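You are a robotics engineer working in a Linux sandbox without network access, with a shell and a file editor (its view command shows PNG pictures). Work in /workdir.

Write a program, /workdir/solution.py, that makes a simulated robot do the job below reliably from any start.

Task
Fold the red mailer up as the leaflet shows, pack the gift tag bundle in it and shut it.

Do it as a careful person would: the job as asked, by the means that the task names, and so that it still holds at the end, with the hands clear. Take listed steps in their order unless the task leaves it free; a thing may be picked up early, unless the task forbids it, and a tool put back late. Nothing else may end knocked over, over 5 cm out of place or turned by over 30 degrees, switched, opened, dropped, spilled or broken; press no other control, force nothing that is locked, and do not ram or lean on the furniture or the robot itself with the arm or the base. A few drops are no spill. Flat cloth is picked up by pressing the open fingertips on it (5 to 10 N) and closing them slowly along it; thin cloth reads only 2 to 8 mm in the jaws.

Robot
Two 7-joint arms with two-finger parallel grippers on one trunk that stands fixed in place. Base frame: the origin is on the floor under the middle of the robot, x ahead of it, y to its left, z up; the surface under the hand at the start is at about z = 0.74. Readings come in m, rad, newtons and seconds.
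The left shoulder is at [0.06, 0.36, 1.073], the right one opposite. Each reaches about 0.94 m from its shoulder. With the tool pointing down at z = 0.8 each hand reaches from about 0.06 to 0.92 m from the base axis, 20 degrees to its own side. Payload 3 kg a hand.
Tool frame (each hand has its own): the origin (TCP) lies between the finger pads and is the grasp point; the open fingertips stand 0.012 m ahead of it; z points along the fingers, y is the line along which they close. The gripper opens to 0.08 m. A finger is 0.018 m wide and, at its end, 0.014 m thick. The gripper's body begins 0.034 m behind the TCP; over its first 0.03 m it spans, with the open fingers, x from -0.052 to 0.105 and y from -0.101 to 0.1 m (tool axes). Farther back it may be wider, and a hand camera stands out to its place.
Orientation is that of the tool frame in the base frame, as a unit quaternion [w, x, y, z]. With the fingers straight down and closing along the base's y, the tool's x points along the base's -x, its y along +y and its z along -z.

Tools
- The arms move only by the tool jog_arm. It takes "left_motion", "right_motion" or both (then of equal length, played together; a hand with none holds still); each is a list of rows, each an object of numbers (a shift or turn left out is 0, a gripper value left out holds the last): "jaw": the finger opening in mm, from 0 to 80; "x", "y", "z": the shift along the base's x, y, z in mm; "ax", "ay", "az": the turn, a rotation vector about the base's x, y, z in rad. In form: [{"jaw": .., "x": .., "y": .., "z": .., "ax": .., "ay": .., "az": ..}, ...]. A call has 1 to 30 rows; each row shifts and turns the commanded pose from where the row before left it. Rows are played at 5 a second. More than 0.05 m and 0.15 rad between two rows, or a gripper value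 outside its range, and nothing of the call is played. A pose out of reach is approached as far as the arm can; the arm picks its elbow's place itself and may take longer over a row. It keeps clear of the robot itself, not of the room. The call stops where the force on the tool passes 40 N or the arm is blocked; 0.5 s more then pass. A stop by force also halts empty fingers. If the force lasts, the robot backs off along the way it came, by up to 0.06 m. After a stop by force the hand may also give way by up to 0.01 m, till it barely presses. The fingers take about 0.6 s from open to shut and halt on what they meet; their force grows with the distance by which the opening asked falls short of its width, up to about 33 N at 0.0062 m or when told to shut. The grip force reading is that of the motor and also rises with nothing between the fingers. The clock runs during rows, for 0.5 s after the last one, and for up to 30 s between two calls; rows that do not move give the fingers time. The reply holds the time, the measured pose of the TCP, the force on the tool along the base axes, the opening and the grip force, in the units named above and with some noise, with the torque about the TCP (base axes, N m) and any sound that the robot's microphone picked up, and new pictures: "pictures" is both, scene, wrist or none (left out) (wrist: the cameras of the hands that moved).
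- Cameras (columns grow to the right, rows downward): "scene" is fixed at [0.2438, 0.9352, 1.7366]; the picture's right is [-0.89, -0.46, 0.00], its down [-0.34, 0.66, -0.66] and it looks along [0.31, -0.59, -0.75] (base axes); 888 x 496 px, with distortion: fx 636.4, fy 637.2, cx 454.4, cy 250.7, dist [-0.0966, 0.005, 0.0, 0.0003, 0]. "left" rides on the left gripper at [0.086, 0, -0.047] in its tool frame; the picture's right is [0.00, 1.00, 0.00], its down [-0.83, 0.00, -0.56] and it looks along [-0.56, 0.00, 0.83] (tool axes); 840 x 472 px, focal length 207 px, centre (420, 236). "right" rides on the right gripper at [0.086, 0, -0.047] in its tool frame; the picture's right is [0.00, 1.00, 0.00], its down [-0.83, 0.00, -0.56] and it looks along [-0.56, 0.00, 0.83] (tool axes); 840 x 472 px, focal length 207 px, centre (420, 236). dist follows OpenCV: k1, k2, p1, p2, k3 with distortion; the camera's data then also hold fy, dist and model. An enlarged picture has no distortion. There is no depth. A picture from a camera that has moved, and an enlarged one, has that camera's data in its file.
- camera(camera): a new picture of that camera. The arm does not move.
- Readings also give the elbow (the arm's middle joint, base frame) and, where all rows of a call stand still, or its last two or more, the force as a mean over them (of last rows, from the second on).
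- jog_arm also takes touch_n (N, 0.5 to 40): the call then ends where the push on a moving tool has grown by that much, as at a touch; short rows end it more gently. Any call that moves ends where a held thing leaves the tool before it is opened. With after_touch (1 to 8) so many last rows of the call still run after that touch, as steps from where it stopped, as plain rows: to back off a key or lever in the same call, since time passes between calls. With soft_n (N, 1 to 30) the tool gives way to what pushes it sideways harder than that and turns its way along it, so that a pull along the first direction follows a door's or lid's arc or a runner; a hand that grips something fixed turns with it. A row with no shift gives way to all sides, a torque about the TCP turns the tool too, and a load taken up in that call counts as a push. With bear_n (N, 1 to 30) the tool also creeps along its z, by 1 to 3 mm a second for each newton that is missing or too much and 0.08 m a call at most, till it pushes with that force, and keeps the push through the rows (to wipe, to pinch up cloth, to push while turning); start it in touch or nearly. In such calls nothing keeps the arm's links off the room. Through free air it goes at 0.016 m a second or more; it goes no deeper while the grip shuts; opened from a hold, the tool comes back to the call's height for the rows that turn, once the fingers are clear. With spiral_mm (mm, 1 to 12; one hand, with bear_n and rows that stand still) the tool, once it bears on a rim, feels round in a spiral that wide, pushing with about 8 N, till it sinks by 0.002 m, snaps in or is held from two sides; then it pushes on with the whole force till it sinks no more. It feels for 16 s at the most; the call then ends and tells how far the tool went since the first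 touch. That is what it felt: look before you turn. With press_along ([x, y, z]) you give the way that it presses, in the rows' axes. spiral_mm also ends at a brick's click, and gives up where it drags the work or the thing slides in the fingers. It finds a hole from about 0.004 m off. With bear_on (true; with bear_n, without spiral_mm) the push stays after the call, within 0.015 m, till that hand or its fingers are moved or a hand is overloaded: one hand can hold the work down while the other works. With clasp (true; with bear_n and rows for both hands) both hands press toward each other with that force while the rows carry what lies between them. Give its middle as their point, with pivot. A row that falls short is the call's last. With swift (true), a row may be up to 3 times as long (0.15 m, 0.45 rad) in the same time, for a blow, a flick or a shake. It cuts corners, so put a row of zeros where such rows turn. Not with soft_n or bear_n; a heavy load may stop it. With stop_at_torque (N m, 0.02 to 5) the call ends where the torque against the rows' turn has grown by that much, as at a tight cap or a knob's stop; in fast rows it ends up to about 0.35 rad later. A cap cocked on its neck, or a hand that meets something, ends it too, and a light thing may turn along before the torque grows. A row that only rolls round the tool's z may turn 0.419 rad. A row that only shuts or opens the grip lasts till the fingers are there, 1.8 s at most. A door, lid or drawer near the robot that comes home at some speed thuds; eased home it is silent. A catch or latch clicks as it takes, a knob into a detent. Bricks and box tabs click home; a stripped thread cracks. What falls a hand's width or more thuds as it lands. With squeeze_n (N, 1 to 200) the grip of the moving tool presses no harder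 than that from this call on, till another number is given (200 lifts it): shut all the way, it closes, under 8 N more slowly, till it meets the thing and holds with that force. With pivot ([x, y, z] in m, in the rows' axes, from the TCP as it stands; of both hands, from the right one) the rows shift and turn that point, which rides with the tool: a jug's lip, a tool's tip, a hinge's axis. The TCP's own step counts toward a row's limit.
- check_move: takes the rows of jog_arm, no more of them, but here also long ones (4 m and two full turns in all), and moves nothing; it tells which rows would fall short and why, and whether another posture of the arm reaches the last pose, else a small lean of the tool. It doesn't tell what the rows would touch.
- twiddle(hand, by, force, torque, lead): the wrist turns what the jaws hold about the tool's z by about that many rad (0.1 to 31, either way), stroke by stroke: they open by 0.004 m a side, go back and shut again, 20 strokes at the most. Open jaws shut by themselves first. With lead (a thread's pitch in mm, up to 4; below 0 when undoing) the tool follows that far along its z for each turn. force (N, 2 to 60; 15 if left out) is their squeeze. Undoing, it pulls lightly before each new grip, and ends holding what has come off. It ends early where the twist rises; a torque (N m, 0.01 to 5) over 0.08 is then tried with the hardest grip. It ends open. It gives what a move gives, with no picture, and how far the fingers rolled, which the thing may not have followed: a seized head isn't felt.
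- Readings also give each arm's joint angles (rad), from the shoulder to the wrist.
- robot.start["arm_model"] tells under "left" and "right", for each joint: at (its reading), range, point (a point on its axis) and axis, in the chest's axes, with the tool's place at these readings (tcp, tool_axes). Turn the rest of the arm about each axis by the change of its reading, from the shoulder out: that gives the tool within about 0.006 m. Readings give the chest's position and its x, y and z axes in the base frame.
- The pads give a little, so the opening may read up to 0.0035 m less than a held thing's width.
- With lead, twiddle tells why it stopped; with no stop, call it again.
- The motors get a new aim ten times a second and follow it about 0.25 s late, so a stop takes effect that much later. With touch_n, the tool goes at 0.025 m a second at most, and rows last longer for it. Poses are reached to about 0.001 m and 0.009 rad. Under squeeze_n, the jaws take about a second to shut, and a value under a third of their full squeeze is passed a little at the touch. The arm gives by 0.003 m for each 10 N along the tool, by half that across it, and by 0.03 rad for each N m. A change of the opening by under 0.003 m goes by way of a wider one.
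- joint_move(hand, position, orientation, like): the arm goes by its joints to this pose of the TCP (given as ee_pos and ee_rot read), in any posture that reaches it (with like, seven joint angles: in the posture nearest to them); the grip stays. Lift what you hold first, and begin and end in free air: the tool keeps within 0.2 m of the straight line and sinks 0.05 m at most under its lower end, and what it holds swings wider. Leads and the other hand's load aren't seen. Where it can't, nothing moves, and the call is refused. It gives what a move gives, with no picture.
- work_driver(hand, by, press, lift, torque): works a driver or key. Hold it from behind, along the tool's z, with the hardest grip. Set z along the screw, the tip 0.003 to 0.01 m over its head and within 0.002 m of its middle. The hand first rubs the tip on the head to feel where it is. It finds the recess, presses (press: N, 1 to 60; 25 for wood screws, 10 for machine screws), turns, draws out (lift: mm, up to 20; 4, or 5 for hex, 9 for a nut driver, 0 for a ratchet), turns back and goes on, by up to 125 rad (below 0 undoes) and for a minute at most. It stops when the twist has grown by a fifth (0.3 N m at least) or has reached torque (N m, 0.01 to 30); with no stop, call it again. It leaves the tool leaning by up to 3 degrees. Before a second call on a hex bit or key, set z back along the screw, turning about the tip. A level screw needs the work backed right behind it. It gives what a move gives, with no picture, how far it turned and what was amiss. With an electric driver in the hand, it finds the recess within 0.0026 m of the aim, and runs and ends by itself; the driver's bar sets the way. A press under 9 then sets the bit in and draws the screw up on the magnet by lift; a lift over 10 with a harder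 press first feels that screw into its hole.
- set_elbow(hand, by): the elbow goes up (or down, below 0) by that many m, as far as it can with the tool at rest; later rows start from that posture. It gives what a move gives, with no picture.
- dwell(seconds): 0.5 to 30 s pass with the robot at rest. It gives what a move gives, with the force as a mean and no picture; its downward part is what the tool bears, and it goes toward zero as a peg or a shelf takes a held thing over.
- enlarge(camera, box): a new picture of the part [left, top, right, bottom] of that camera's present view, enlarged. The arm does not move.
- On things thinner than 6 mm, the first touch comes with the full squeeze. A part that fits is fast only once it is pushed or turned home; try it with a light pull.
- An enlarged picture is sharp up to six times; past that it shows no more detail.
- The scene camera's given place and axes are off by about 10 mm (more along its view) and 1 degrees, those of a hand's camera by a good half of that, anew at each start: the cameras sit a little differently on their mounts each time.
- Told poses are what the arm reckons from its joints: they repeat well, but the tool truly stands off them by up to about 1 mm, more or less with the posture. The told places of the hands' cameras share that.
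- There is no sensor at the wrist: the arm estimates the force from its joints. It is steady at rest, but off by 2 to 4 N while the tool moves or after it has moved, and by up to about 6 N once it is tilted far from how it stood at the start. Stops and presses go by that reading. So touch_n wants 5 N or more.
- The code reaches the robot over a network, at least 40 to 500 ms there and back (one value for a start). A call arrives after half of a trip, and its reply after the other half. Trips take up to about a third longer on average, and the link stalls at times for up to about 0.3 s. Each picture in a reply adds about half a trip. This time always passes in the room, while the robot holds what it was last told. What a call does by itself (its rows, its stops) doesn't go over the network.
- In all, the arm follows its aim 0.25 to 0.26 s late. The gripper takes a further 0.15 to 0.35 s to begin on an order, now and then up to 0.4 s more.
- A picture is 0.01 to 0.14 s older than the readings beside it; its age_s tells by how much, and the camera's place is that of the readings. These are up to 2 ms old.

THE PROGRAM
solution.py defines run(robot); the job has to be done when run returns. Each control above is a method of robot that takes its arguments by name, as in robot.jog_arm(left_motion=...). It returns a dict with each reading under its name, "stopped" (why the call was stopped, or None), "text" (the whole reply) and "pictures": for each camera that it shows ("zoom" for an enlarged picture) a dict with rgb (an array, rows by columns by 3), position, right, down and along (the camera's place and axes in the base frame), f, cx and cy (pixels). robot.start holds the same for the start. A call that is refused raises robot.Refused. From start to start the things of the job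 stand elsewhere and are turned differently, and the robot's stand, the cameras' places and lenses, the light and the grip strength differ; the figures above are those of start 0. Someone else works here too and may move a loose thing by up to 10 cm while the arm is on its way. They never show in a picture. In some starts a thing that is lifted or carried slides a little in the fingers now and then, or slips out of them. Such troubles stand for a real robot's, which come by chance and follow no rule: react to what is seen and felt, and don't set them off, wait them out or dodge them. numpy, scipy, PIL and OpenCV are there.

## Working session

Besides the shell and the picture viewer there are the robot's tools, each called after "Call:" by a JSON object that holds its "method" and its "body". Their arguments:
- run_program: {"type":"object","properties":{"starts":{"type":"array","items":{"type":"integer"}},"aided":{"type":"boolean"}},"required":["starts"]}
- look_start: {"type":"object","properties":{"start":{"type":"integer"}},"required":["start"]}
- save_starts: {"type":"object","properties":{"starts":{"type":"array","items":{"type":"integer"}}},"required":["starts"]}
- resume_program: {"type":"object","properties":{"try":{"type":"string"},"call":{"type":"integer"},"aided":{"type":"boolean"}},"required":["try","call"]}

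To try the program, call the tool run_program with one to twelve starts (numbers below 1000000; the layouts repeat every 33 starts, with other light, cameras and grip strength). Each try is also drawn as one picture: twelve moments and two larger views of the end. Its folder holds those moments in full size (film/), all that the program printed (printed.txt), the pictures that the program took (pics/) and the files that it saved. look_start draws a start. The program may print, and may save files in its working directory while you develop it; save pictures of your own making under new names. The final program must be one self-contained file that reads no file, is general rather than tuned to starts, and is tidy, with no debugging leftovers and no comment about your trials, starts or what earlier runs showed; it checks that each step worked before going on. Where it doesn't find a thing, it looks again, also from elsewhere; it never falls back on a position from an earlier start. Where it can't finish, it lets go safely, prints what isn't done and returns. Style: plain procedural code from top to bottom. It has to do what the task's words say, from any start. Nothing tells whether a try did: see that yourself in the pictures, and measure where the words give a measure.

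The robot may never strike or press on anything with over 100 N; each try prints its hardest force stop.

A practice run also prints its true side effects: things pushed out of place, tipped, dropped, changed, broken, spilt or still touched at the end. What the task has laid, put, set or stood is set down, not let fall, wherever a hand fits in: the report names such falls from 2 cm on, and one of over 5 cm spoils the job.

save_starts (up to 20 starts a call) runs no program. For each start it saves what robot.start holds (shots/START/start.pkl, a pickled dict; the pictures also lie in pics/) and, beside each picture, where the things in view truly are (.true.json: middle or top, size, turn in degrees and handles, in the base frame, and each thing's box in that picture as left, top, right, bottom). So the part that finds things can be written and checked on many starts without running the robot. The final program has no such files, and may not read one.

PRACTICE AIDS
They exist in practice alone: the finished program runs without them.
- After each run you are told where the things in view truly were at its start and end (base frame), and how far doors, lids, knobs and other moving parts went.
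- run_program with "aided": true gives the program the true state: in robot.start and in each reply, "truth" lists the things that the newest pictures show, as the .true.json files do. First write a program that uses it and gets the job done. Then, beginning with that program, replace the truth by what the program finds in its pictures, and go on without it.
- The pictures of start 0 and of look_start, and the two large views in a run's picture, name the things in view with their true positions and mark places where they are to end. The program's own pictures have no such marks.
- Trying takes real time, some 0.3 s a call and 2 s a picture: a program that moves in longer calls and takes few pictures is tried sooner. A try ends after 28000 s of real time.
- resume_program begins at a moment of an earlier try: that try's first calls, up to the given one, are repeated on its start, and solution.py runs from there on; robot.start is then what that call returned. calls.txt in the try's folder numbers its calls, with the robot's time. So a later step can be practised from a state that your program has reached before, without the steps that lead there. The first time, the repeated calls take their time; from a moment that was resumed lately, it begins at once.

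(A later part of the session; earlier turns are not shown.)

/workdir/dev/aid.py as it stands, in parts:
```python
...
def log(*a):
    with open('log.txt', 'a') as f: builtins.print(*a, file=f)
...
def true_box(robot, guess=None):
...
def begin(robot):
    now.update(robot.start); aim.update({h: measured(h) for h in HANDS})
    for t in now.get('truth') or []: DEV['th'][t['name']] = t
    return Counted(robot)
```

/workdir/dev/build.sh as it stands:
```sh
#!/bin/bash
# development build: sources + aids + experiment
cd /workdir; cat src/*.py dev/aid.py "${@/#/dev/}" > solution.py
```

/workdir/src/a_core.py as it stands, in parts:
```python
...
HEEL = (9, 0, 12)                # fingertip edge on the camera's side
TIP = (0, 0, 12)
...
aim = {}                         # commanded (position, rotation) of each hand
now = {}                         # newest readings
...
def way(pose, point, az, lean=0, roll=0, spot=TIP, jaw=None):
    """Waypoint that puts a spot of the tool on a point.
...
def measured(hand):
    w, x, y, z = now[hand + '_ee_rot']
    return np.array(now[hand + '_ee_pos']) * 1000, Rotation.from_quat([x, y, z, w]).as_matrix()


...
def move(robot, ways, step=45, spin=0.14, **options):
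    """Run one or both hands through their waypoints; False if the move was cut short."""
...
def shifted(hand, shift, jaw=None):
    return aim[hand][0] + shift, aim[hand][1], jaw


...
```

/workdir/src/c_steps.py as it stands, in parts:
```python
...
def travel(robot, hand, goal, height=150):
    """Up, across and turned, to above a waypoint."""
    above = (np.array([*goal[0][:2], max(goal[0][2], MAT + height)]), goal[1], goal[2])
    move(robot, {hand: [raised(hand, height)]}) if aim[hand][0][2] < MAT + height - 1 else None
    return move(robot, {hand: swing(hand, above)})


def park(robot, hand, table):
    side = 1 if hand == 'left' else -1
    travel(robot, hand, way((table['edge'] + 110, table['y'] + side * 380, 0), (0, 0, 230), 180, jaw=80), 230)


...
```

Call:
{"method": "run_program", "body": {"starts": [15], "aided": true}}

```text
start 15: the program ran to its end; ended at 119 s after 75 calls; force stops 6, the hardest at 40 N; side effects: none; picture: runs/019_start15/film.png
truly, at the start (base frame, m): red mailer middle [0.595, 0.052, 0.741], turned -17.0 degrees; gift tag bundle middle [0.664, -0.204, 0.751], turned 82.0 degrees; red mailer inside top [0.596, 0.056, 0.742], turned -17.0 degrees; red mailer lid middle [0.64, 0.201, 0.741], turned to -0.0 degrees (shut 90.0, open 0.0); red mailer back wall middle [0.618, 0.127, 0.741], turned to -0.0 degrees (shut 90.0, open 0.0); red mailer left lid wing middle [0.549, 0.231, 0.741], turned to 0.0 degrees (shut 90.0, open 0.0); red mailer left back ear middle [0.515, 0.156, 0.741], turned to 0.0 degrees (shut 90.0, open 0.0); red mailer tuck flap middle [0.662, 0.272, 0.741], turned to -0.0 degrees (shut 90.0, open 0.0); red mailer right lid wing middle [0.733, 0.175, 0.741], turned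 to 0.0 degrees (shut 90.0, open 0.0); red mailer right back ear middle [0.719, 0.094, 0.741], turned to 0.0 degrees (shut 90.0, open 0.0); red mailer left outer wall middle [0.489, 0.084, 0.741], turned to -0.0 degrees (shut 90.0, open 0.0); red mailer left wall top middle [0.463, 0.092, 0.741], turned to 0.0 degrees (shut 90.0, open 0.0); red mailer left inner wall middle [0.437, 0.1, 0.741], turned to 0.0 degrees (shut 90.0, open 0.0); red mailer right outer wall middle [0.701, 0.02, 0.741], turned to -0.0 degrees (shut 90.0, open 0.0); red mailer front wall middle [0.572, -0.023, 0.741], turned to 0.0 degrees (shut 90.0, open 0.0); red mailer right wall top middle [0.727, 0.012, 0.741], turned to 0.0 degrees (shut 90.0, open 0.0)
truly, at the end (base frame, m): red mailer middle [0.55, 0.127, 0.741], turned -6.0 degrees; gift tag bundle middle [0.664, -0.204, 0.751], turned 82.0 degrees; red mailer inside top [0.55, 0.131, 0.742], turned -6.0 degrees; red mailer tuck flap middle [0.572, 0.356, 0.741], turned to 0.0 degrees (shut 90.0, open 0.0); red mailer left lid wing middle [0.47, 0.293, 0.741], turned to 0.1 degrees (shut 90.0, open 0.0); red mailer lid middle [0.565, 0.282, 0.741], turned to 0.0 degrees (shut 90.0, open 0.0); brush tree middle [0.612, 0.735, 0.78], turned -90.0 degrees; red mailer right lid wing middle [0.661, 0.275, 0.741], turned to 0.2 degrees (shut 90.0, open 0.0); red mailer left back ear middle [0.451, 0.213, 0.741], turned to 0.1 degrees (shut 90.0, open 0.0); red mailer back wall middle [0.558, 0.205, 0.741], turned to -0.0 degrees (shut 90.0, open 0.0); brush tree middle [0.697, 0.725, 0.78], turned -90.0 degrees; reindeer hind leg middle [0.602, -0.59, 0.754], turned -90.0 degrees; red mailer right back ear middle [0.663, 0.193, 0.741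], turned to 0.2 degrees (shut 90.0, open 0.0); red mailer front wall middle [0.542, 0.049, 0.741], turned to 0.3 degrees (shut 90.0, open 0.0); red mailer left front ear middle [0.437, 0.06, 0.741], turned to 0.1 degrees (shut 90.0, open 0.0); red mailer left outer wall middle [0.44, 0.137, 0.741], turned to 0.0 degrees (shut 90.0, open 0.0)
truly, parts that move: red mailer lid turns from 90 (shut) to 0 (open) degrees: -0 at the start, -0 to 0.1 on the way, 0 at the end; red mailer back wall turns from 90 (shut) to 0 (open) degrees: -0 at the start, -0 to -0 on the way, -0 at the end; red mailer left lid wing turns from 90 (shut) to 0 (open) degrees: 0 at the start, 0 to 0.1 on the way, 0.1 at the end; red mailer left back ear turns from 90 (shut) to 0 (open) degrees: 0 at the start, 0 to 0.1 on the way, 0.1 at the end; red mailer tuck flap turns from 90 (shut) to 0 (open) degrees: -0 at the start, -0 to -0 on the way, 0 at the end; red mailer right lid wing turns from 90 (shut) to 0 (open) degrees: 0 at the start, 0 to 0.2 on the way, 0.2 at the end; red mailer right back ear turns from 90 (shut) to 0 (open) degrees: 0 at the start, 0 to 0.2 on the way, 0.2 at the end; red mailer left outer wall turns from 90 (shut) to 0 (open) degrees: -0 at the start, -0 to -0 on the way, 0 at the end
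```

```bash
cd /workdir; d=$(ls -d runs/*|tail -1); cat $d/log.txt; ls $d
```

```text
true box [595.0 52.0 -17.1] 
pressed #5 t=8 L[-0.1 0.7 2.2] f[-2 2 6] R[6.8 -345.4 229.9] f[1 -1 -0] |  [0.0 0.0 1.0] y0 t0
dragged #7 t=16 L[1.6 0.1 1.8] f[3 -3 9] R[-185.7 -410.0 229.9] f[-1 -1 -1] |  [32.8 -69.3 1.0] y-29 t0
true box [554.0 121.3 -4.3] off [59.0 -48.7 -29.3]
hold #14 t=27 L[-81.0 354.5 229.8] f[-2 3 2] R[0.6 -25.4 4.6] f[-3 -4 13] |  [-0.0 0.7 1.0] y0 t0
STOPPED stopped in row 6 (left hand): the force on the tool passed its limit at 40 N (the readings are from after the 
under #16 t=32 L[-40.5 280.6 5.1] f[-0 1 2] R[0.7 -25.5 4.9] f[-0 -1 -1] |  [-0.0 0.7 1.0] y0 t0
STOPPED stopped in row 3 (left hand): the force on the tool passed its limit at 40 N (the readings are from after the 
lift #17 t=34 L[-40.6 274.9 5.0] f[0 1 0] R[0.7 -25.4 4.8] f[-1 0 0] |  [-0.0 0.7 1.0] y0 t0
lift #20 t=37 L[-40.5 182.5 63.9] f[0 2 0] R[0.7 -25.3 4.9] f[-0 -0 -1] |  [-0.0 0.7 1.0] y0 t0
lift #22 t=39 L[-41.8 122.8 48.5] f[1 3 -0] R[0.8 -25.3 4.9] f[1 -1 -0] |  [-0.0 0.7 1.0] y0 t0
lift #24 t=41 L[-41.6 81.9 31.9] f[1 2 -1] R[0.7 -25.4 4.9] f[-1 -1 -1] |  [-0.0 0.7 1.0] y0 t0
lift #26 t=43 L[-41.6 55.0 33.2] f[0 2 1] R[0.7 -25.4 4.9] f[0 -0 -2] |  [-0.0 0.7 1.0] y0 t0
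eased #28 t=45 L[-41.7 85.7 28.7] f[0 2 0] R[0.6 -25.5 5.1] f[-0 -1 -0] |  [-0.1 1.7 1.0] y0 t0
hold2 #31 t=49 L[-41.8 85.7 29.2] f[1 2 -0] R[0.3 -83.1 4.7] f[-5 -4 15] |  [0.9 1.7 1.0] y0 t0
bend #32 t=50 L[-41.9 60.8 34.0] f[2 1 1] R[0.3 -83.0 4.7] f[-5 -3 14] |  [0.9 1.7 1.0] y0 t0
bend #33 t=52 L[-42.1 42.8 29.6] f[-0 2 -0] R[0.3 -83.0 4.7] f[-6 -4 13] |  [0.9 1.7 1.0] y0 t0
bend #34 t=53 L[-41.3 33.7 21.2] f[-0 2 0] R[0.3 -83.0 4.7] f[-5 -4 12] |  [0.9 1.7 1.0] y0 t0
crease 148 #35 t=54 L[-41.3 30.3 18.4] f[-1 2 0] R[0.3 -83.0 4.7] f[-6 -4 13] |  [0.9 1.7 1.0] y0 t0
crease 154 #36 t=55 L[-41.9 27.6 14.4] f[-0 1 0] R[0.3 -83.0 4.7] f[-6 -5 13] |  [0.9 1.7 1.0] y0 t0
released #38 t=59 L[-41.3 137.4 55.3] f[-0 -1 -1] R[0.4 -82.9 4.7] f[-5 -4 13] |  [0.9 1.7 1.0] y0 t0
true box [554.7 122.3 -3.7] off [0.7 1.0 0.5]
pressed #48 t=76 R[1.4 0.4 2.1] f[0 -3 5] |  [0.3 0.7 1.0] y-0 t0
STOPPED stopped in row 5 (right hand): the force on the tool passed its limit at 40 N (the readings are from after the
dragged #49 t=77 R[13.7 81.6 2.1] f[1 -1 2] |  [23.0 94.0 1.0] y84 t0
true box [549.6 126.9 -5.6] off [93.6 -23.1 84.4]
hold #57 t=90 L[-89.7 11.9 1.9] f[-5 5 19] |  [0.4 0.1 1.0] y-0 t0
STOPPED stopped in row 6 (right hand): the force on the tool passed its limit at 40 N (the readings are from after the
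under #59 t=94 L[-89.7 11.7 2.1] f[1 1 2] R[56.9 -126.5 2.5] f[-1 -1 1] |  [0.4 0.1 1.0] y-0 t0
STOPPED stopped in row 2 (right hand): the force on the tool passed its limit at 40 N (the readings are from after the
lift #60 t=95 L[-89.7 12.0 2.1] f[0 2 0] R[58.5 -124.1 2.5] f[-0 -1 0] |  [0.4 0.1 1.0] y-0 t0
STOPPED stopped in row 4 (right hand): the force on the tool passed its limit at 40 N (the readings are from after the
lift #61 t=97 L[-89.7 11.9 2.1] f[0 2 -0] R[58.6 -112.8 2.6] f[1 -1 0] |  [0.4 0.1 1.0] y-0 t0
lift #62 t=98 L[-89.7 11.8 2.1] f[1 2 -0] R[58.2 -93.9 16.9] f[-0 -1 -2] |  [0.4 0.1 1.0] y-0 t0
lift #63 t=100 L[-89.6 11.6 2.1] f[0 2 1] R[57.6 -62.8 35.5] f[-1 -1 -1] |  [0.4 0.1 1.0] y-0 t0
lift #64 t=102 L[-89.6 11.7 2.1] f[-1 1 2] R[57.4 -33.2 21.8] f[-1 -1 -0] |  [0.4 0.1 1.0] y-0 t0
crease 148 #65 t=103 L[-89.7 11.9 2.1] f[0 1 -0] R[57.3 -30.4 17.6] f[-0 -1 -1] |  [0.4 0.1 1.0] y-0 t0
crease 154 #66 t=104 L[-89.6 11.8 2.1] f[0 0 1] R[58.0 -28.2 13.4] f[0 -0 -2] |  [0.4 0.1 1.0] y-0 t0
crease 158 #67 t=105 L[-89.7 11.7 2.1] f[1 -0 1] R[57.6 -26.8 11.5] f[-0 -1 0] |  [0.4 0.1 1.0] y-0 t0
released #68 t=109 L[-89.6 11.8 2.1] f[-2 1 0] R[57.0 -119.9 66.6] f[2 -1 -2] |  [0.4 0.1 1.0] y-0 t0
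true box [550.1 126.7 -5.5] off [0.5 -0.2 0.2]
01_lift.png
02_lift.png
03_lift.png
04_lift.png
05_lift.png
06_crease.png
07_back.png
08_turned.png
09_front.png
calls.txt
film
film.png
log.txt
pics
printed.txt
solution.py
```

```bash
cd /workdir; cat > dev/x2.py <<'E'
def run(robot):
    robot = begin(robot)
    table = dict(edge=390, y=100)
    box = true_box(robot)
    park(robot, 'left', table)
    h = 'right'; sign = 1
    travel(robot, h, way(box, (0, 0, 0), 200, jaw=80))
    for depth, step, lean, jaw, bear in ((3, 3, 0, 80, 0), (3, 10, 0, 80, 0), (5, 3, 0, 80, 0), (5, 10, 0, 80, 0), (5, 25, 0, 80, 0), (8, 10, 0, 80, 0),
                                   (5, 10, 15, 80, 0), (5, 10, 15, 80, 0), (5, 10, 0, 0, 0), (5, 10, 0, 0, 0), (2, 10, 0, 80, 5), (2, 10, 0, 80, 8), (2, 10, 0, 80, 12), (2, 4, 0, 80, 12)):
        def at(b, z): return way(b, (0, 0, z), 200, lean, spot=HEEL if lean else TIP, jaw=jaw)
        move(robot, {h: [at(box, 14)]})
        f0 = np.array(now[h + '_wrist_force'])
        move(robot, {h: [at(box, 3), at(box, 1), at(box, 2 - depth)]}, step=3)
        f1_ = np.array(now[h + '_wrist_force']) - f0; p0 = measured(h)[0]
        goal = (box[0], box[1] + sign * 60, box[2]); sign = -sign
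        ok = move(robot, {h: [at(goal, 2 - depth)]}, step=step, **(dict(bear_n=bear) if bear else {}))
        if not ok: log(now['text'])
        f2 = np.array(now[h + '_wrist_force']) - f0; p1 = measured(h)[0]
        aim[h] = measured(h) if bear else aim[h]
        move(robot, {h: [shifted(h, [0, 0, 20])]})
        new = true_box(robot, box)
        log('depth', depth, 'step', step, 'lean', lean, 'jaw', jaw, 'bear', bear, 'ok', ok, 'f', f1_, f2, 'hand', p1 - p0, 'box', np.array(new) - box)
        box = new
E
dev/build.sh x2.py
```

```text
(no output)
```

Call:
{"method": "run_program", "body": {"starts": [15], "aided": true}}

```text
start 15: the program ran to its end; ended at 86 s after 73 calls; force stops 8, the hardest at 40 N; side effects: none; picture: runs/020_start15/film.png
truly, at the start (base frame, m): red mailer middle [0.595, 0.052, 0.741], turned -17.0 degrees; gift tag bundle middle [0.664, -0.204, 0.751], turned 82.0 degrees; red mailer inside top [0.596, 0.056, 0.742], turned -17.0 degrees; red mailer lid middle [0.64, 0.201, 0.741], turned to -0.0 degrees (shut 90.0, open 0.0); red mailer back wall middle [0.618, 0.127, 0.741], turned to -0.0 degrees (shut 90.0, open 0.0); red mailer left lid wing middle [0.549, 0.231, 0.741], turned to 0.0 degrees (shut 90.0, open 0.0); red mailer left back ear middle [0.515, 0.156, 0.741], turned to 0.0 degrees (shut 90.0, open 0.0); red mailer tuck flap middle [0.662, 0.272, 0.741], turned to -0.0 degrees (shut 90.0, open 0.0); red mailer right lid wing middle [0.733, 0.175, 0.741], turned to 0.0 degrees (shut 90.0, open 0.0); red mailer right back ear middle [0.719, 0.094, 0.741], turned to 0.0 degrees (shut 90.0, open 0.0); red mailer left outer wall middle [0.489, 0.084, 0.741], turned to -0.0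 degrees (shut 90.0, open 0.0); red mailer left wall top middle [0.463, 0.092, 0.741], turned to 0.0 degrees (shut 90.0, open 0.0); red mailer left inner wall middle [0.437, 0.1, 0.741], turned to 0.0 degrees (shut 90.0, open 0.0); red mailer right outer wall middle [0.701, 0.02, 0.741], turned to -0.0 degrees (shut 90.0, open 0.0); red mailer front wall middle [0.572, -0.023, 0.741], turned to 0.0 degrees (shut 90.0, open 0.0); red mailer right wall top middle [0.727, 0.012, 0.741], turned to 0.0 degrees (shut 90.0, open 0.0)
truly, at the end (base frame, m): red mailer middle [0.604, -0.096, 0.741], turned -11.0 degrees; gift tag bundle middle [0.669, -0.255, 0.751], turned 74.0 degrees; red mailer inside top [0.605, -0.092, 0.742], turned -11.0 degrees; red mailer front wall middle [0.589, -0.173, 0.741], turned to 0.0 degrees (shut 90.0, open 0.0); red mailer right front ear middle [0.694, -0.192, 0.741], turned to 0.6 degrees (shut 90.0, open 0.0); red mailer right outer wall middle [0.713, -0.118, 0.741], turned to 0.2 degrees (shut 90.0, open 0.0); red mailer back wall middle [0.62, -0.019, 0.741], turned to 0.0 degrees (shut 90.0, open 0.0); red mailer left front ear middle [0.485, -0.15, 0.741], turned to 0.6 degrees (shut 90.0, open 0.0); red mailer left outer wall middle [0.496, -0.074, 0.741], turned to 0.1 degrees (shut 90.0, open 0.0); red mailer right wall top middle [0.74, -0.123, 0.741], turned to 0.0 degrees (shut 90.0, open 0.0); red mailer left wall top middle [0.469, -0.069, 0.741], turned to 0.0 degrees (shut 90.0, open 0.0); red mailer right back ear middle [0.724, -0.041, 0.741], turned to 0.0 degrees (shut 90.0, open 0.0); red mailer left back ear middle [0.515, 0.0, 0.741], turned to 0.1 degrees (shut 90.0, open 0.0); red mailer right inner wall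 middle [0.766, -0.128, 0.741], turned to 0.0 degrees (shut 90.0, open 0.0); red mailer left inner wall middle [0.443, -0.063, 0.741], turned to 0.0 degrees (shut 90.0, open 0.0); red mailer lid middle [0.635, 0.057, 0.741], turned to -0.0 degrees (shut 90.0, open 0.0)
truly, parts that move: red mailer lid turns from 90 (shut) to 0 (open) degrees: -0 at the start, -0 to -0 on the way, -0 at the end; red mailer back wall turns from 90 (shut) to 0 (open) degrees: -0 at the start, -0 to -0 on the way, 0 at the end; red mailer left lid wing turns from 90 (shut) to 0 (open) degrees: 0 at the start, 0 to 0 on the way, 0 at the end; red mailer left back ear turns from 90 (shut) to 0 (open) degrees: 0 at the start, 0 to 0.1 on the way, 0.1 at the end; red mailer tuck flap turns from 90 (shut) to 0 (open) degrees: -0 at the start, -0 to -0 on the way, -0 at the end; red mailer right lid wing turns from 90 (shut) to 0 (open) degrees: 0 at the start, 0 to 0 on the way, 0 at the end; red mailer right back ear turns from 90 (shut) to 0 (open) degrees: 0 at the start, 0 to 0 on the way, 0 at the end; red mailer left outer wall turns from 90 (shut) to 0 (open) degrees: -0 at the start, -0 to 0.2 on the way, 0.1 at the end
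```

```bash
cd /workdir; d=$(ls -d runs/*|tail -1); grep -v '^true box' $d/log.txt | cut -c1-330
```

```text
STOPPED stopped in row 9 (right hand): the force on the tool passed its limit at 40 N (the readings are from after the
t: 10.1
left_ee_pos: [0.4996, 0.4803, 0.9819]
left_ee_rot: [0.0, 0.0, 1.0, 0.0]
left_wrist_force: [0.6, 2.3, 1.4]
left_wrist_torque: [-0.32, 0.1, -0.08]
left_width: 0.0801
left_grip_force: 0.1
left_joint angles: [-0.089, -0.15, -0.178, 2.491, -0.037, 0.799, -0.239]
left_elbow: [0.0921, 0.3782, 1.398]
right_ee_pos: [0.5958, 0.0722, 0.7543]
right_ee_rot: [-0.001, -0.025, 1.0, 0.0]
right_wrist_force: [1.1, -1.4, 0.6]
right_wrist_torque: [0.25, -0.02, -0.14]
right_width: 0.0798
right_grip_force: 0.1
right_joint angles: [0.548, 0.89, 0.148, 1.583, -0.182, 0.682, 0.733]
right_elbow: [0.3071, -0.1949, 1.2081]
right joints allow a turn about the tool's z of: [1.92, -4.712]
chest position: [0.0001, -0.0001, 1.0731]
chest axes: [[1.0, 0.0, 0.0], [0.0, 1.0, 0.0], [0.0, 0.0, 1.0]]
stops so far: 1, the hardest at 40 N
stopped in row 9 (right hand): the force on the tool passed its limit at 40 N (the readings are from after the stop); the commanded pose is now the measured one
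depth 3 step 3 lean 0 jaw 80 bear 0 ok False f [-1.6 -2.6  5.1] [ 0.7 -1.3  0. ] hand [ 0.2 19.9  0.2] box [1.2 6.2 0.2]
depth 3 step 10 lean 0 jaw 80 bear 0 ok True f [-0.5 -2.1  5.6] [1.8 3.7 7.4] hand [  0.1 -58.5  -0.1] box [  0.  -25.4   0.7]
STOPPED stopped in row 7 (right hand): the force on the tool passed its limit at 40 N (the readings are from after the
t: 21.8
left_ee_pos: [0.4996, 0.4804, 0.9818]
left_ee_rot: [0.0, 0.0, 1.0, 0.0]
left_wrist_force: [-0.4, 1.8, -0.5]
left_wrist_torque: [-0.19, -0.04, 0.02]
left_width: 0.0801
left_grip_force: 0.0
left_joint angles: [-0.089, -0.15, -0.178, 2.491, -0.037, 0.799, -0.239]
left_elbow: [0.092, 0.378, 1.3979]
right_ee_pos: [0.5975, 0.0453, 0.754]
right_ee_rot: [-0.001, -0.032, 0.999, 0.0]
right_wrist_force: [-0.8, -1.7, 1.2]
right_wrist_torque: [0.17, -0.03, -0.05]
right_width: 0.0801
right_grip_force: 0.1
right_joint angles: [0.515, 0.852, 0.143, 1.66, -0.178, 0.644, 0.688]
right_elbow: [0.3079, -0.2058, 1.22]
right joints allow a turn about the tool's z of: [1.92, -4.712]
chest position: [0.0001, -0.0001, 1.0731]
chest axes: [[1.0, 0.0, 0.0], [0.0, 1.0, 0.0], [0.0, 0.0, 1.0]]
stops so far: 2, the hardest at 40 N
stopped in row 7 (right hand): the force on the tool passed its limit at 40 N (the readings are from after the stop); the commanded pose is now the measured one
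depth 5 step 3 lean 0 jaw 80 bear 0 ok False f [-4.2 -2.7 11.8] [-2.  -0.8  1.8] hand [ 0.4 12.1  0. ] box [ 1.2  5.6 -0.4]
depth 5 step 10 lean 0 jaw 80 bear 0 ok True f [-3.7 -2.  12. ] [-1.5  5.1  7.2] hand [ -0.2 -57.7  -0.1] box [  1.2 -24.    0.7]
STOPPED stopped in row 2 (right hand): the force on the tool passed its limit at 40 N (the readings are from after the
t: 32.8
left_ee_pos: [0.4996, 0.4804, 0.9819]
left_ee_rot: [0.0, 0.0, 1.0, 0.0]
left_wrist_force: [-1.9, 2.0, 2.0]
left_wrist_torque: [-0.32, -0.28, -0.03]
left_width: 0.0801
left_grip_force: 0.0
left_joint angles: [-0.089, -0.15, -0.178, 2.491, -0.037, 0.799, -0.239]
left_elbow: [0.0919, 0.3779, 1.398]
right_ee_pos: [0.601, 0.019, 0.7541]
right_ee_rot: [0.0, -0.037, 0.999, 0.0]
right_wrist_force: [1.2, -0.4, 1.1]
right_wrist_torque: [-0.07, -0.06, -0.12]
right_width: 0.0801
right_grip_force: 0.0
right_joint angles: [0.482, 0.82, 0.136, 1.721, -0.175, 0.613, 0.646]
right_elbow: [0.3091, -0.2171, 1.2291]
right joints allow a turn about the tool's z of: [2.094, -4.712]
chest position: [0.0001, -0.0001, 1.0731]
chest axes: [[1.0, 0.0, 0.0], [0.0, 1.0, 0.0], [0.0, 0.0, 1.0]]
stops so far: 3, the hardest at 40 N
stopped in row 2 (right hand): the force on the tool passed its limit at 40 N (the readings are from after the stop); the commanded pose is now the measured one
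depth 5 step 25 lean 0 jaw 80 bear 0 ok False f [-4.3 -3.4  9.3] [0.4 0.5 1. ] hand [1.4 3.7 0.1] box [ 0.6  1.2 -0.1]
depth 8 step 10 lean 0 jaw 80 bear 0 ok True f [-4.5 -2.8 16. ] [-1.2  5.7 14.2] hand [  0.3 -55.6   0.2] box [  0.4 -34.2   0.1]
STOPPED stopped in row 2 (right hand): the force on the tool passed its limit at 40 N (the readings are from after the
t: 44.2
left_ee_pos: [0.4995, 0.4804, 0.9819]
left_ee_rot: [0.0, 0.0, 1.0, 0.0]
left_wrist_force: [-0.4, 1.1, 0.3]
left_wrist_torque: [-0.2, -0.13, 0.02]
left_width: 0.0801
left_grip_force: 0.1
left_joint angles: [-0.089, -0.15, -0.178, 2.491, -0.037, 0.799, -0.239]
left_elbow: [0.0919, 0.3779, 1.398]
right_ee_pos: [0.6059, -0.0132, 0.7562]
right_ee_rot: [0.132, -0.035, 0.991, 0.005]
right_wrist_force: [0.0, -2.5, 1.5]
right_wrist_torque: [0.31, -0.03, -0.1]
right_width: 0.0801
right_grip_force: 0.1
right_joint angles: [0.632, 0.747, -0.079, 1.943, -0.326, 0.234, 0.819]
right_elbow: [0.2859, -0.2028, 1.2491]
right joints allow a turn about the tool's z of: [2.269, -4.887]
chest position: [-0.0, -0.0001, 1.0731]
chest axes: [[1.0, 0.0, 0.0001], [0.0, 1.0, 0.0], [-0.0001, 0.0, 1.0]]
stops so far: 4, the hardest at 40 N
stopped in row 2 (right hand): the force on the tool passed its limit at 40 N (the readings are from after the stop); the commanded pose is now the measured one
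depth 5 step 10 lean 15 jaw 80 bear 0 ok False f [ 0.2 -0.7  8.6] [ 0. -1.  3.] hand [0.4 4.1 0.2] box [0.8 2.4 0.2]
depth 5 step 10 lean 15 jaw 80 bear 0 ok True f [-3.1 -1.6 11. ] [0.6 6.6 9.6] hand [  0.2 -56.6   0.2] box [  0.4 -32.8   0.9]
STOPPED stopped in row 3 (right hand): the force on the tool passed its limit at 40 N (the readings are from after the
t: 56.0
left_ee_pos: [0.4995, 0.4804, 0.9819]
left_ee_rot: [0.0, 0.0, 1.0, 0.0]
left_wrist_force: [0.0, 1.0, -2.1]
left_wrist_torque: [-0.12, -0.04, -0.03]
left_width: 0.0801
left_grip_force: 0.0
left_joint angles: [-0.089, -0.15, -0.178, 2.491, -0.037, 0.799, -0.239]
left_elbow: [0.0919, 0.3779, 1.398]
right_ee_pos: [0.6051, -0.0409, 0.7541]
right_ee_rot: [0.002, -0.046, 0.999, -0.001]
right_wrist_force: [-0.8, -2.0, 1.9]
right_wrist_torque: [0.21, -0.13, 0.03]
right_width: 0.0
right_grip_force: 30.0
right_joint angles: [0.387, 0.756, 0.141, 1.85, -0.194, 0.545, 0.564]
right_elbow: [0.311, -0.245, 1.2469]
right joints allow a turn about the tool's z of: [2.094, -4.712]
chest position: [-0.0, 0.0, 1.0731]
chest axes: [[1.0, 0.0, 0.0001], [0.0, 1.0, 0.0], [-0.0001, 0.0, 1.0]]
stops so far: 5, the hardest at 40 N
stopped in row 3 (right hand): the force on the tool passed its limit at 40 N (the readings are from after the stop); the commanded pose is now the measured one
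depth 5 step 10 lean 0 jaw 0 bear 0 ok False f [-3.2 -0.1 12.2] [-1.8 -0.1  3.3] hand [ 3.   8.2 -0.1] box [1.4 6.  0. ]
STOPPED stopped in row 4 (right hand): the force on the tool passed its limit at 40 N (the readings are from after the
t: 61.3
left_ee_pos: [0.4998, 0.4801, 0.9818]
left_ee_rot: [0.0, 0.0, 1.0, 0.0]
left_wrist_force: [-0.7, -0.4, -2.0]
left_wrist_torque: [0.01, -0.12, -0.02]
left_width: 0.0801
left_grip_force: 0.1
left_joint angles: [-0.089, -0.15, -0.178, 2.491, -0.037, 0.799, -0.239]
left_elbow: [0.0921, 0.3768, 1.3981]
right_ee_pos: [0.6029, -0.0573, 0.7542]
right_ee_rot: [0.003, -0.046, 0.999, 0.002]
right_wrist_force: [1.0, -1.2, -0.2]
right_wrist_torque: [0.12, -0.03, -0.1]
right_width: 0.0
right_grip_force: 0.0
right_joint angles: [0.365, 0.733, 0.14, 1.899, -0.19, 0.513, 0.543]
right_elbow: [0.3099, -0.252, 1.2528]
right joints allow a turn about the tool's z of: [2.269, -4.712]
chest position: [0.0001, -0.0001, 1.0731]
chest axes: [[1.0, 0.0, 0.0], [0.0, 1.0, 0.0], [0.0, 0.0, 1.0]]
stops so far: 6, the hardest at 40 N
stopped in row 4 (right hand): the force on the tool passed its limit at 40 N (the readings are from after the stop); the commanded pose is now the measured one
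depth 5 step 10 lean 0 jaw 0 bear 0 ok False f [-6.1 -2.7 12.2] [-0.6 -0.4  0.5] hand [ -0.2 -14.4   0.1] box [ 0.6 -7.4  0.2]
STOPPED stopped in row 2 (right hand): the force on the tool passed its limit at 40 N (the readings are from after the
t: 66.6
left_ee_pos: [0.4997, 0.4801, 0.9819]
left_ee_rot: [0.0, 0.0, 1.0, 0.0]
left_wrist_force: [-0.4, -1.4, -1.1]
left_wrist_torque: [0.07, -0.16, -0.1]
left_width: 0.0801
left_grip_force: 0.0
left_joint angles: [-0.089, -0.15, -0.178, 2.491, -0.037, 0.799, -0.239]
left_elbow: [0.0921, 0.377, 1.3981]
right_ee_pos: [0.6029, -0.0482, 0.7542]
right_ee_rot: [0.0, -0.047, 0.999, -0.001]
right_wrist_force: [0.5, 0.0, 0.3]
right_wrist_torque: [0.01, -0.15, -0.05]
right_width: 0.0801
right_grip_force: 0.5
right_joint angles: [0.379, 0.745, 0.14, 1.873, -0.188, 0.538, 0.55]
right_elbow: [0.3111, -0.2481, 1.25]
right joints allow a turn about the tool's z of: [2.269, -4.712]
chest position: [0.0001, -0.0001, 1.0731]
chest axes: [[1.0, 0.0, 0.0], [0.0, 1.0, 0.0], [0.0, 0.0, 1.0]]
stops so far: 7, the hardest at 40 N
stopped in row 2 (right hand): the force on the tool passed its limit at 40 N (the readings are from after the stop); the commanded pose is now the measured one
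depth 2 step 10 lean 0 jaw 80 bear 5 ok False f [-2.1  0.5  5.5] [-1.   2.2  1.5] hand [0.1 2.  0.2] box [0.4 0.2 0. ]
depth 2 step 10 lean 0 jaw 80 bear 8 ok True f [-2.7 -1.3  4.1] [-1.1  3.5  9. ] hand [  0.9 -58.2   0.1] box [  0.  -22.    1.7]
STOPPED stopped in row 2 (right hand): the force on the tool passed its limit at 40 N (the readings are from after the
t: 77.0
left_ee_pos: [0.4996, 0.4802, 0.9818]
left_ee_rot: [0.0, 0.0, 1.0, 0.0]
left_wrist_force: [0.2, 1.1, -0.1]
left_wrist_torque: [-0.08, -0.02, -0.02]
left_width: 0.0801
left_grip_force: 0.1
left_joint angles: [-0.089, -0.15, -0.178, 2.491, -0.037, 0.799, -0.239]
left_elbow: [0.092, 0.3779, 1.3979]
right_ee_pos: [0.6028, -0.0743, 0.7542]
right_ee_rot: [0.0, -0.062, 0.998, 0.001]
right_wrist_force: [-0.6, -0.7, 0.8]
right_wrist_torque: [0.01, -0.19, -0.16]
right_width: 0.0801
right_grip_force: 0.1
right_joint angles: [0.337, 0.719, 0.141, 1.927, -0.188, 0.508, 0.485]
right_elbow: [0.3109, -0.26, 1.257]
right joints allow a turn about the tool's z of: [2.269, -4.712]
chest position: [0.0001, -0.0001, 1.0731]
chest axes: [[1.0, 0.0, 0.0], [0.0, 1.0, 0.0], [0.0, 0.0, 1.0]]
stops so far: 8, the hardest at 40 N
stopped in row 2 (right hand): the force on the tool passed its limit at 40 N (the readings are from after the stop); the commanded pose is now the measured one
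depth 2 step 10 lean 0 jaw 80 bear 12 ok False f [-5.9 -2.3 12.5] [-0.3  0.9  0.7] hand [0.  0.  0.1] box [0.4 0.2 0.1]
depth 2 step 4 lean 0 jaw 80 bear 12 ok True f [-2.6 -1.6  7.4] [ 0.4  5.7 12. ] hand [  1.6 -55.2  -0.1] box [  0.8 -23.8   1.4]
```

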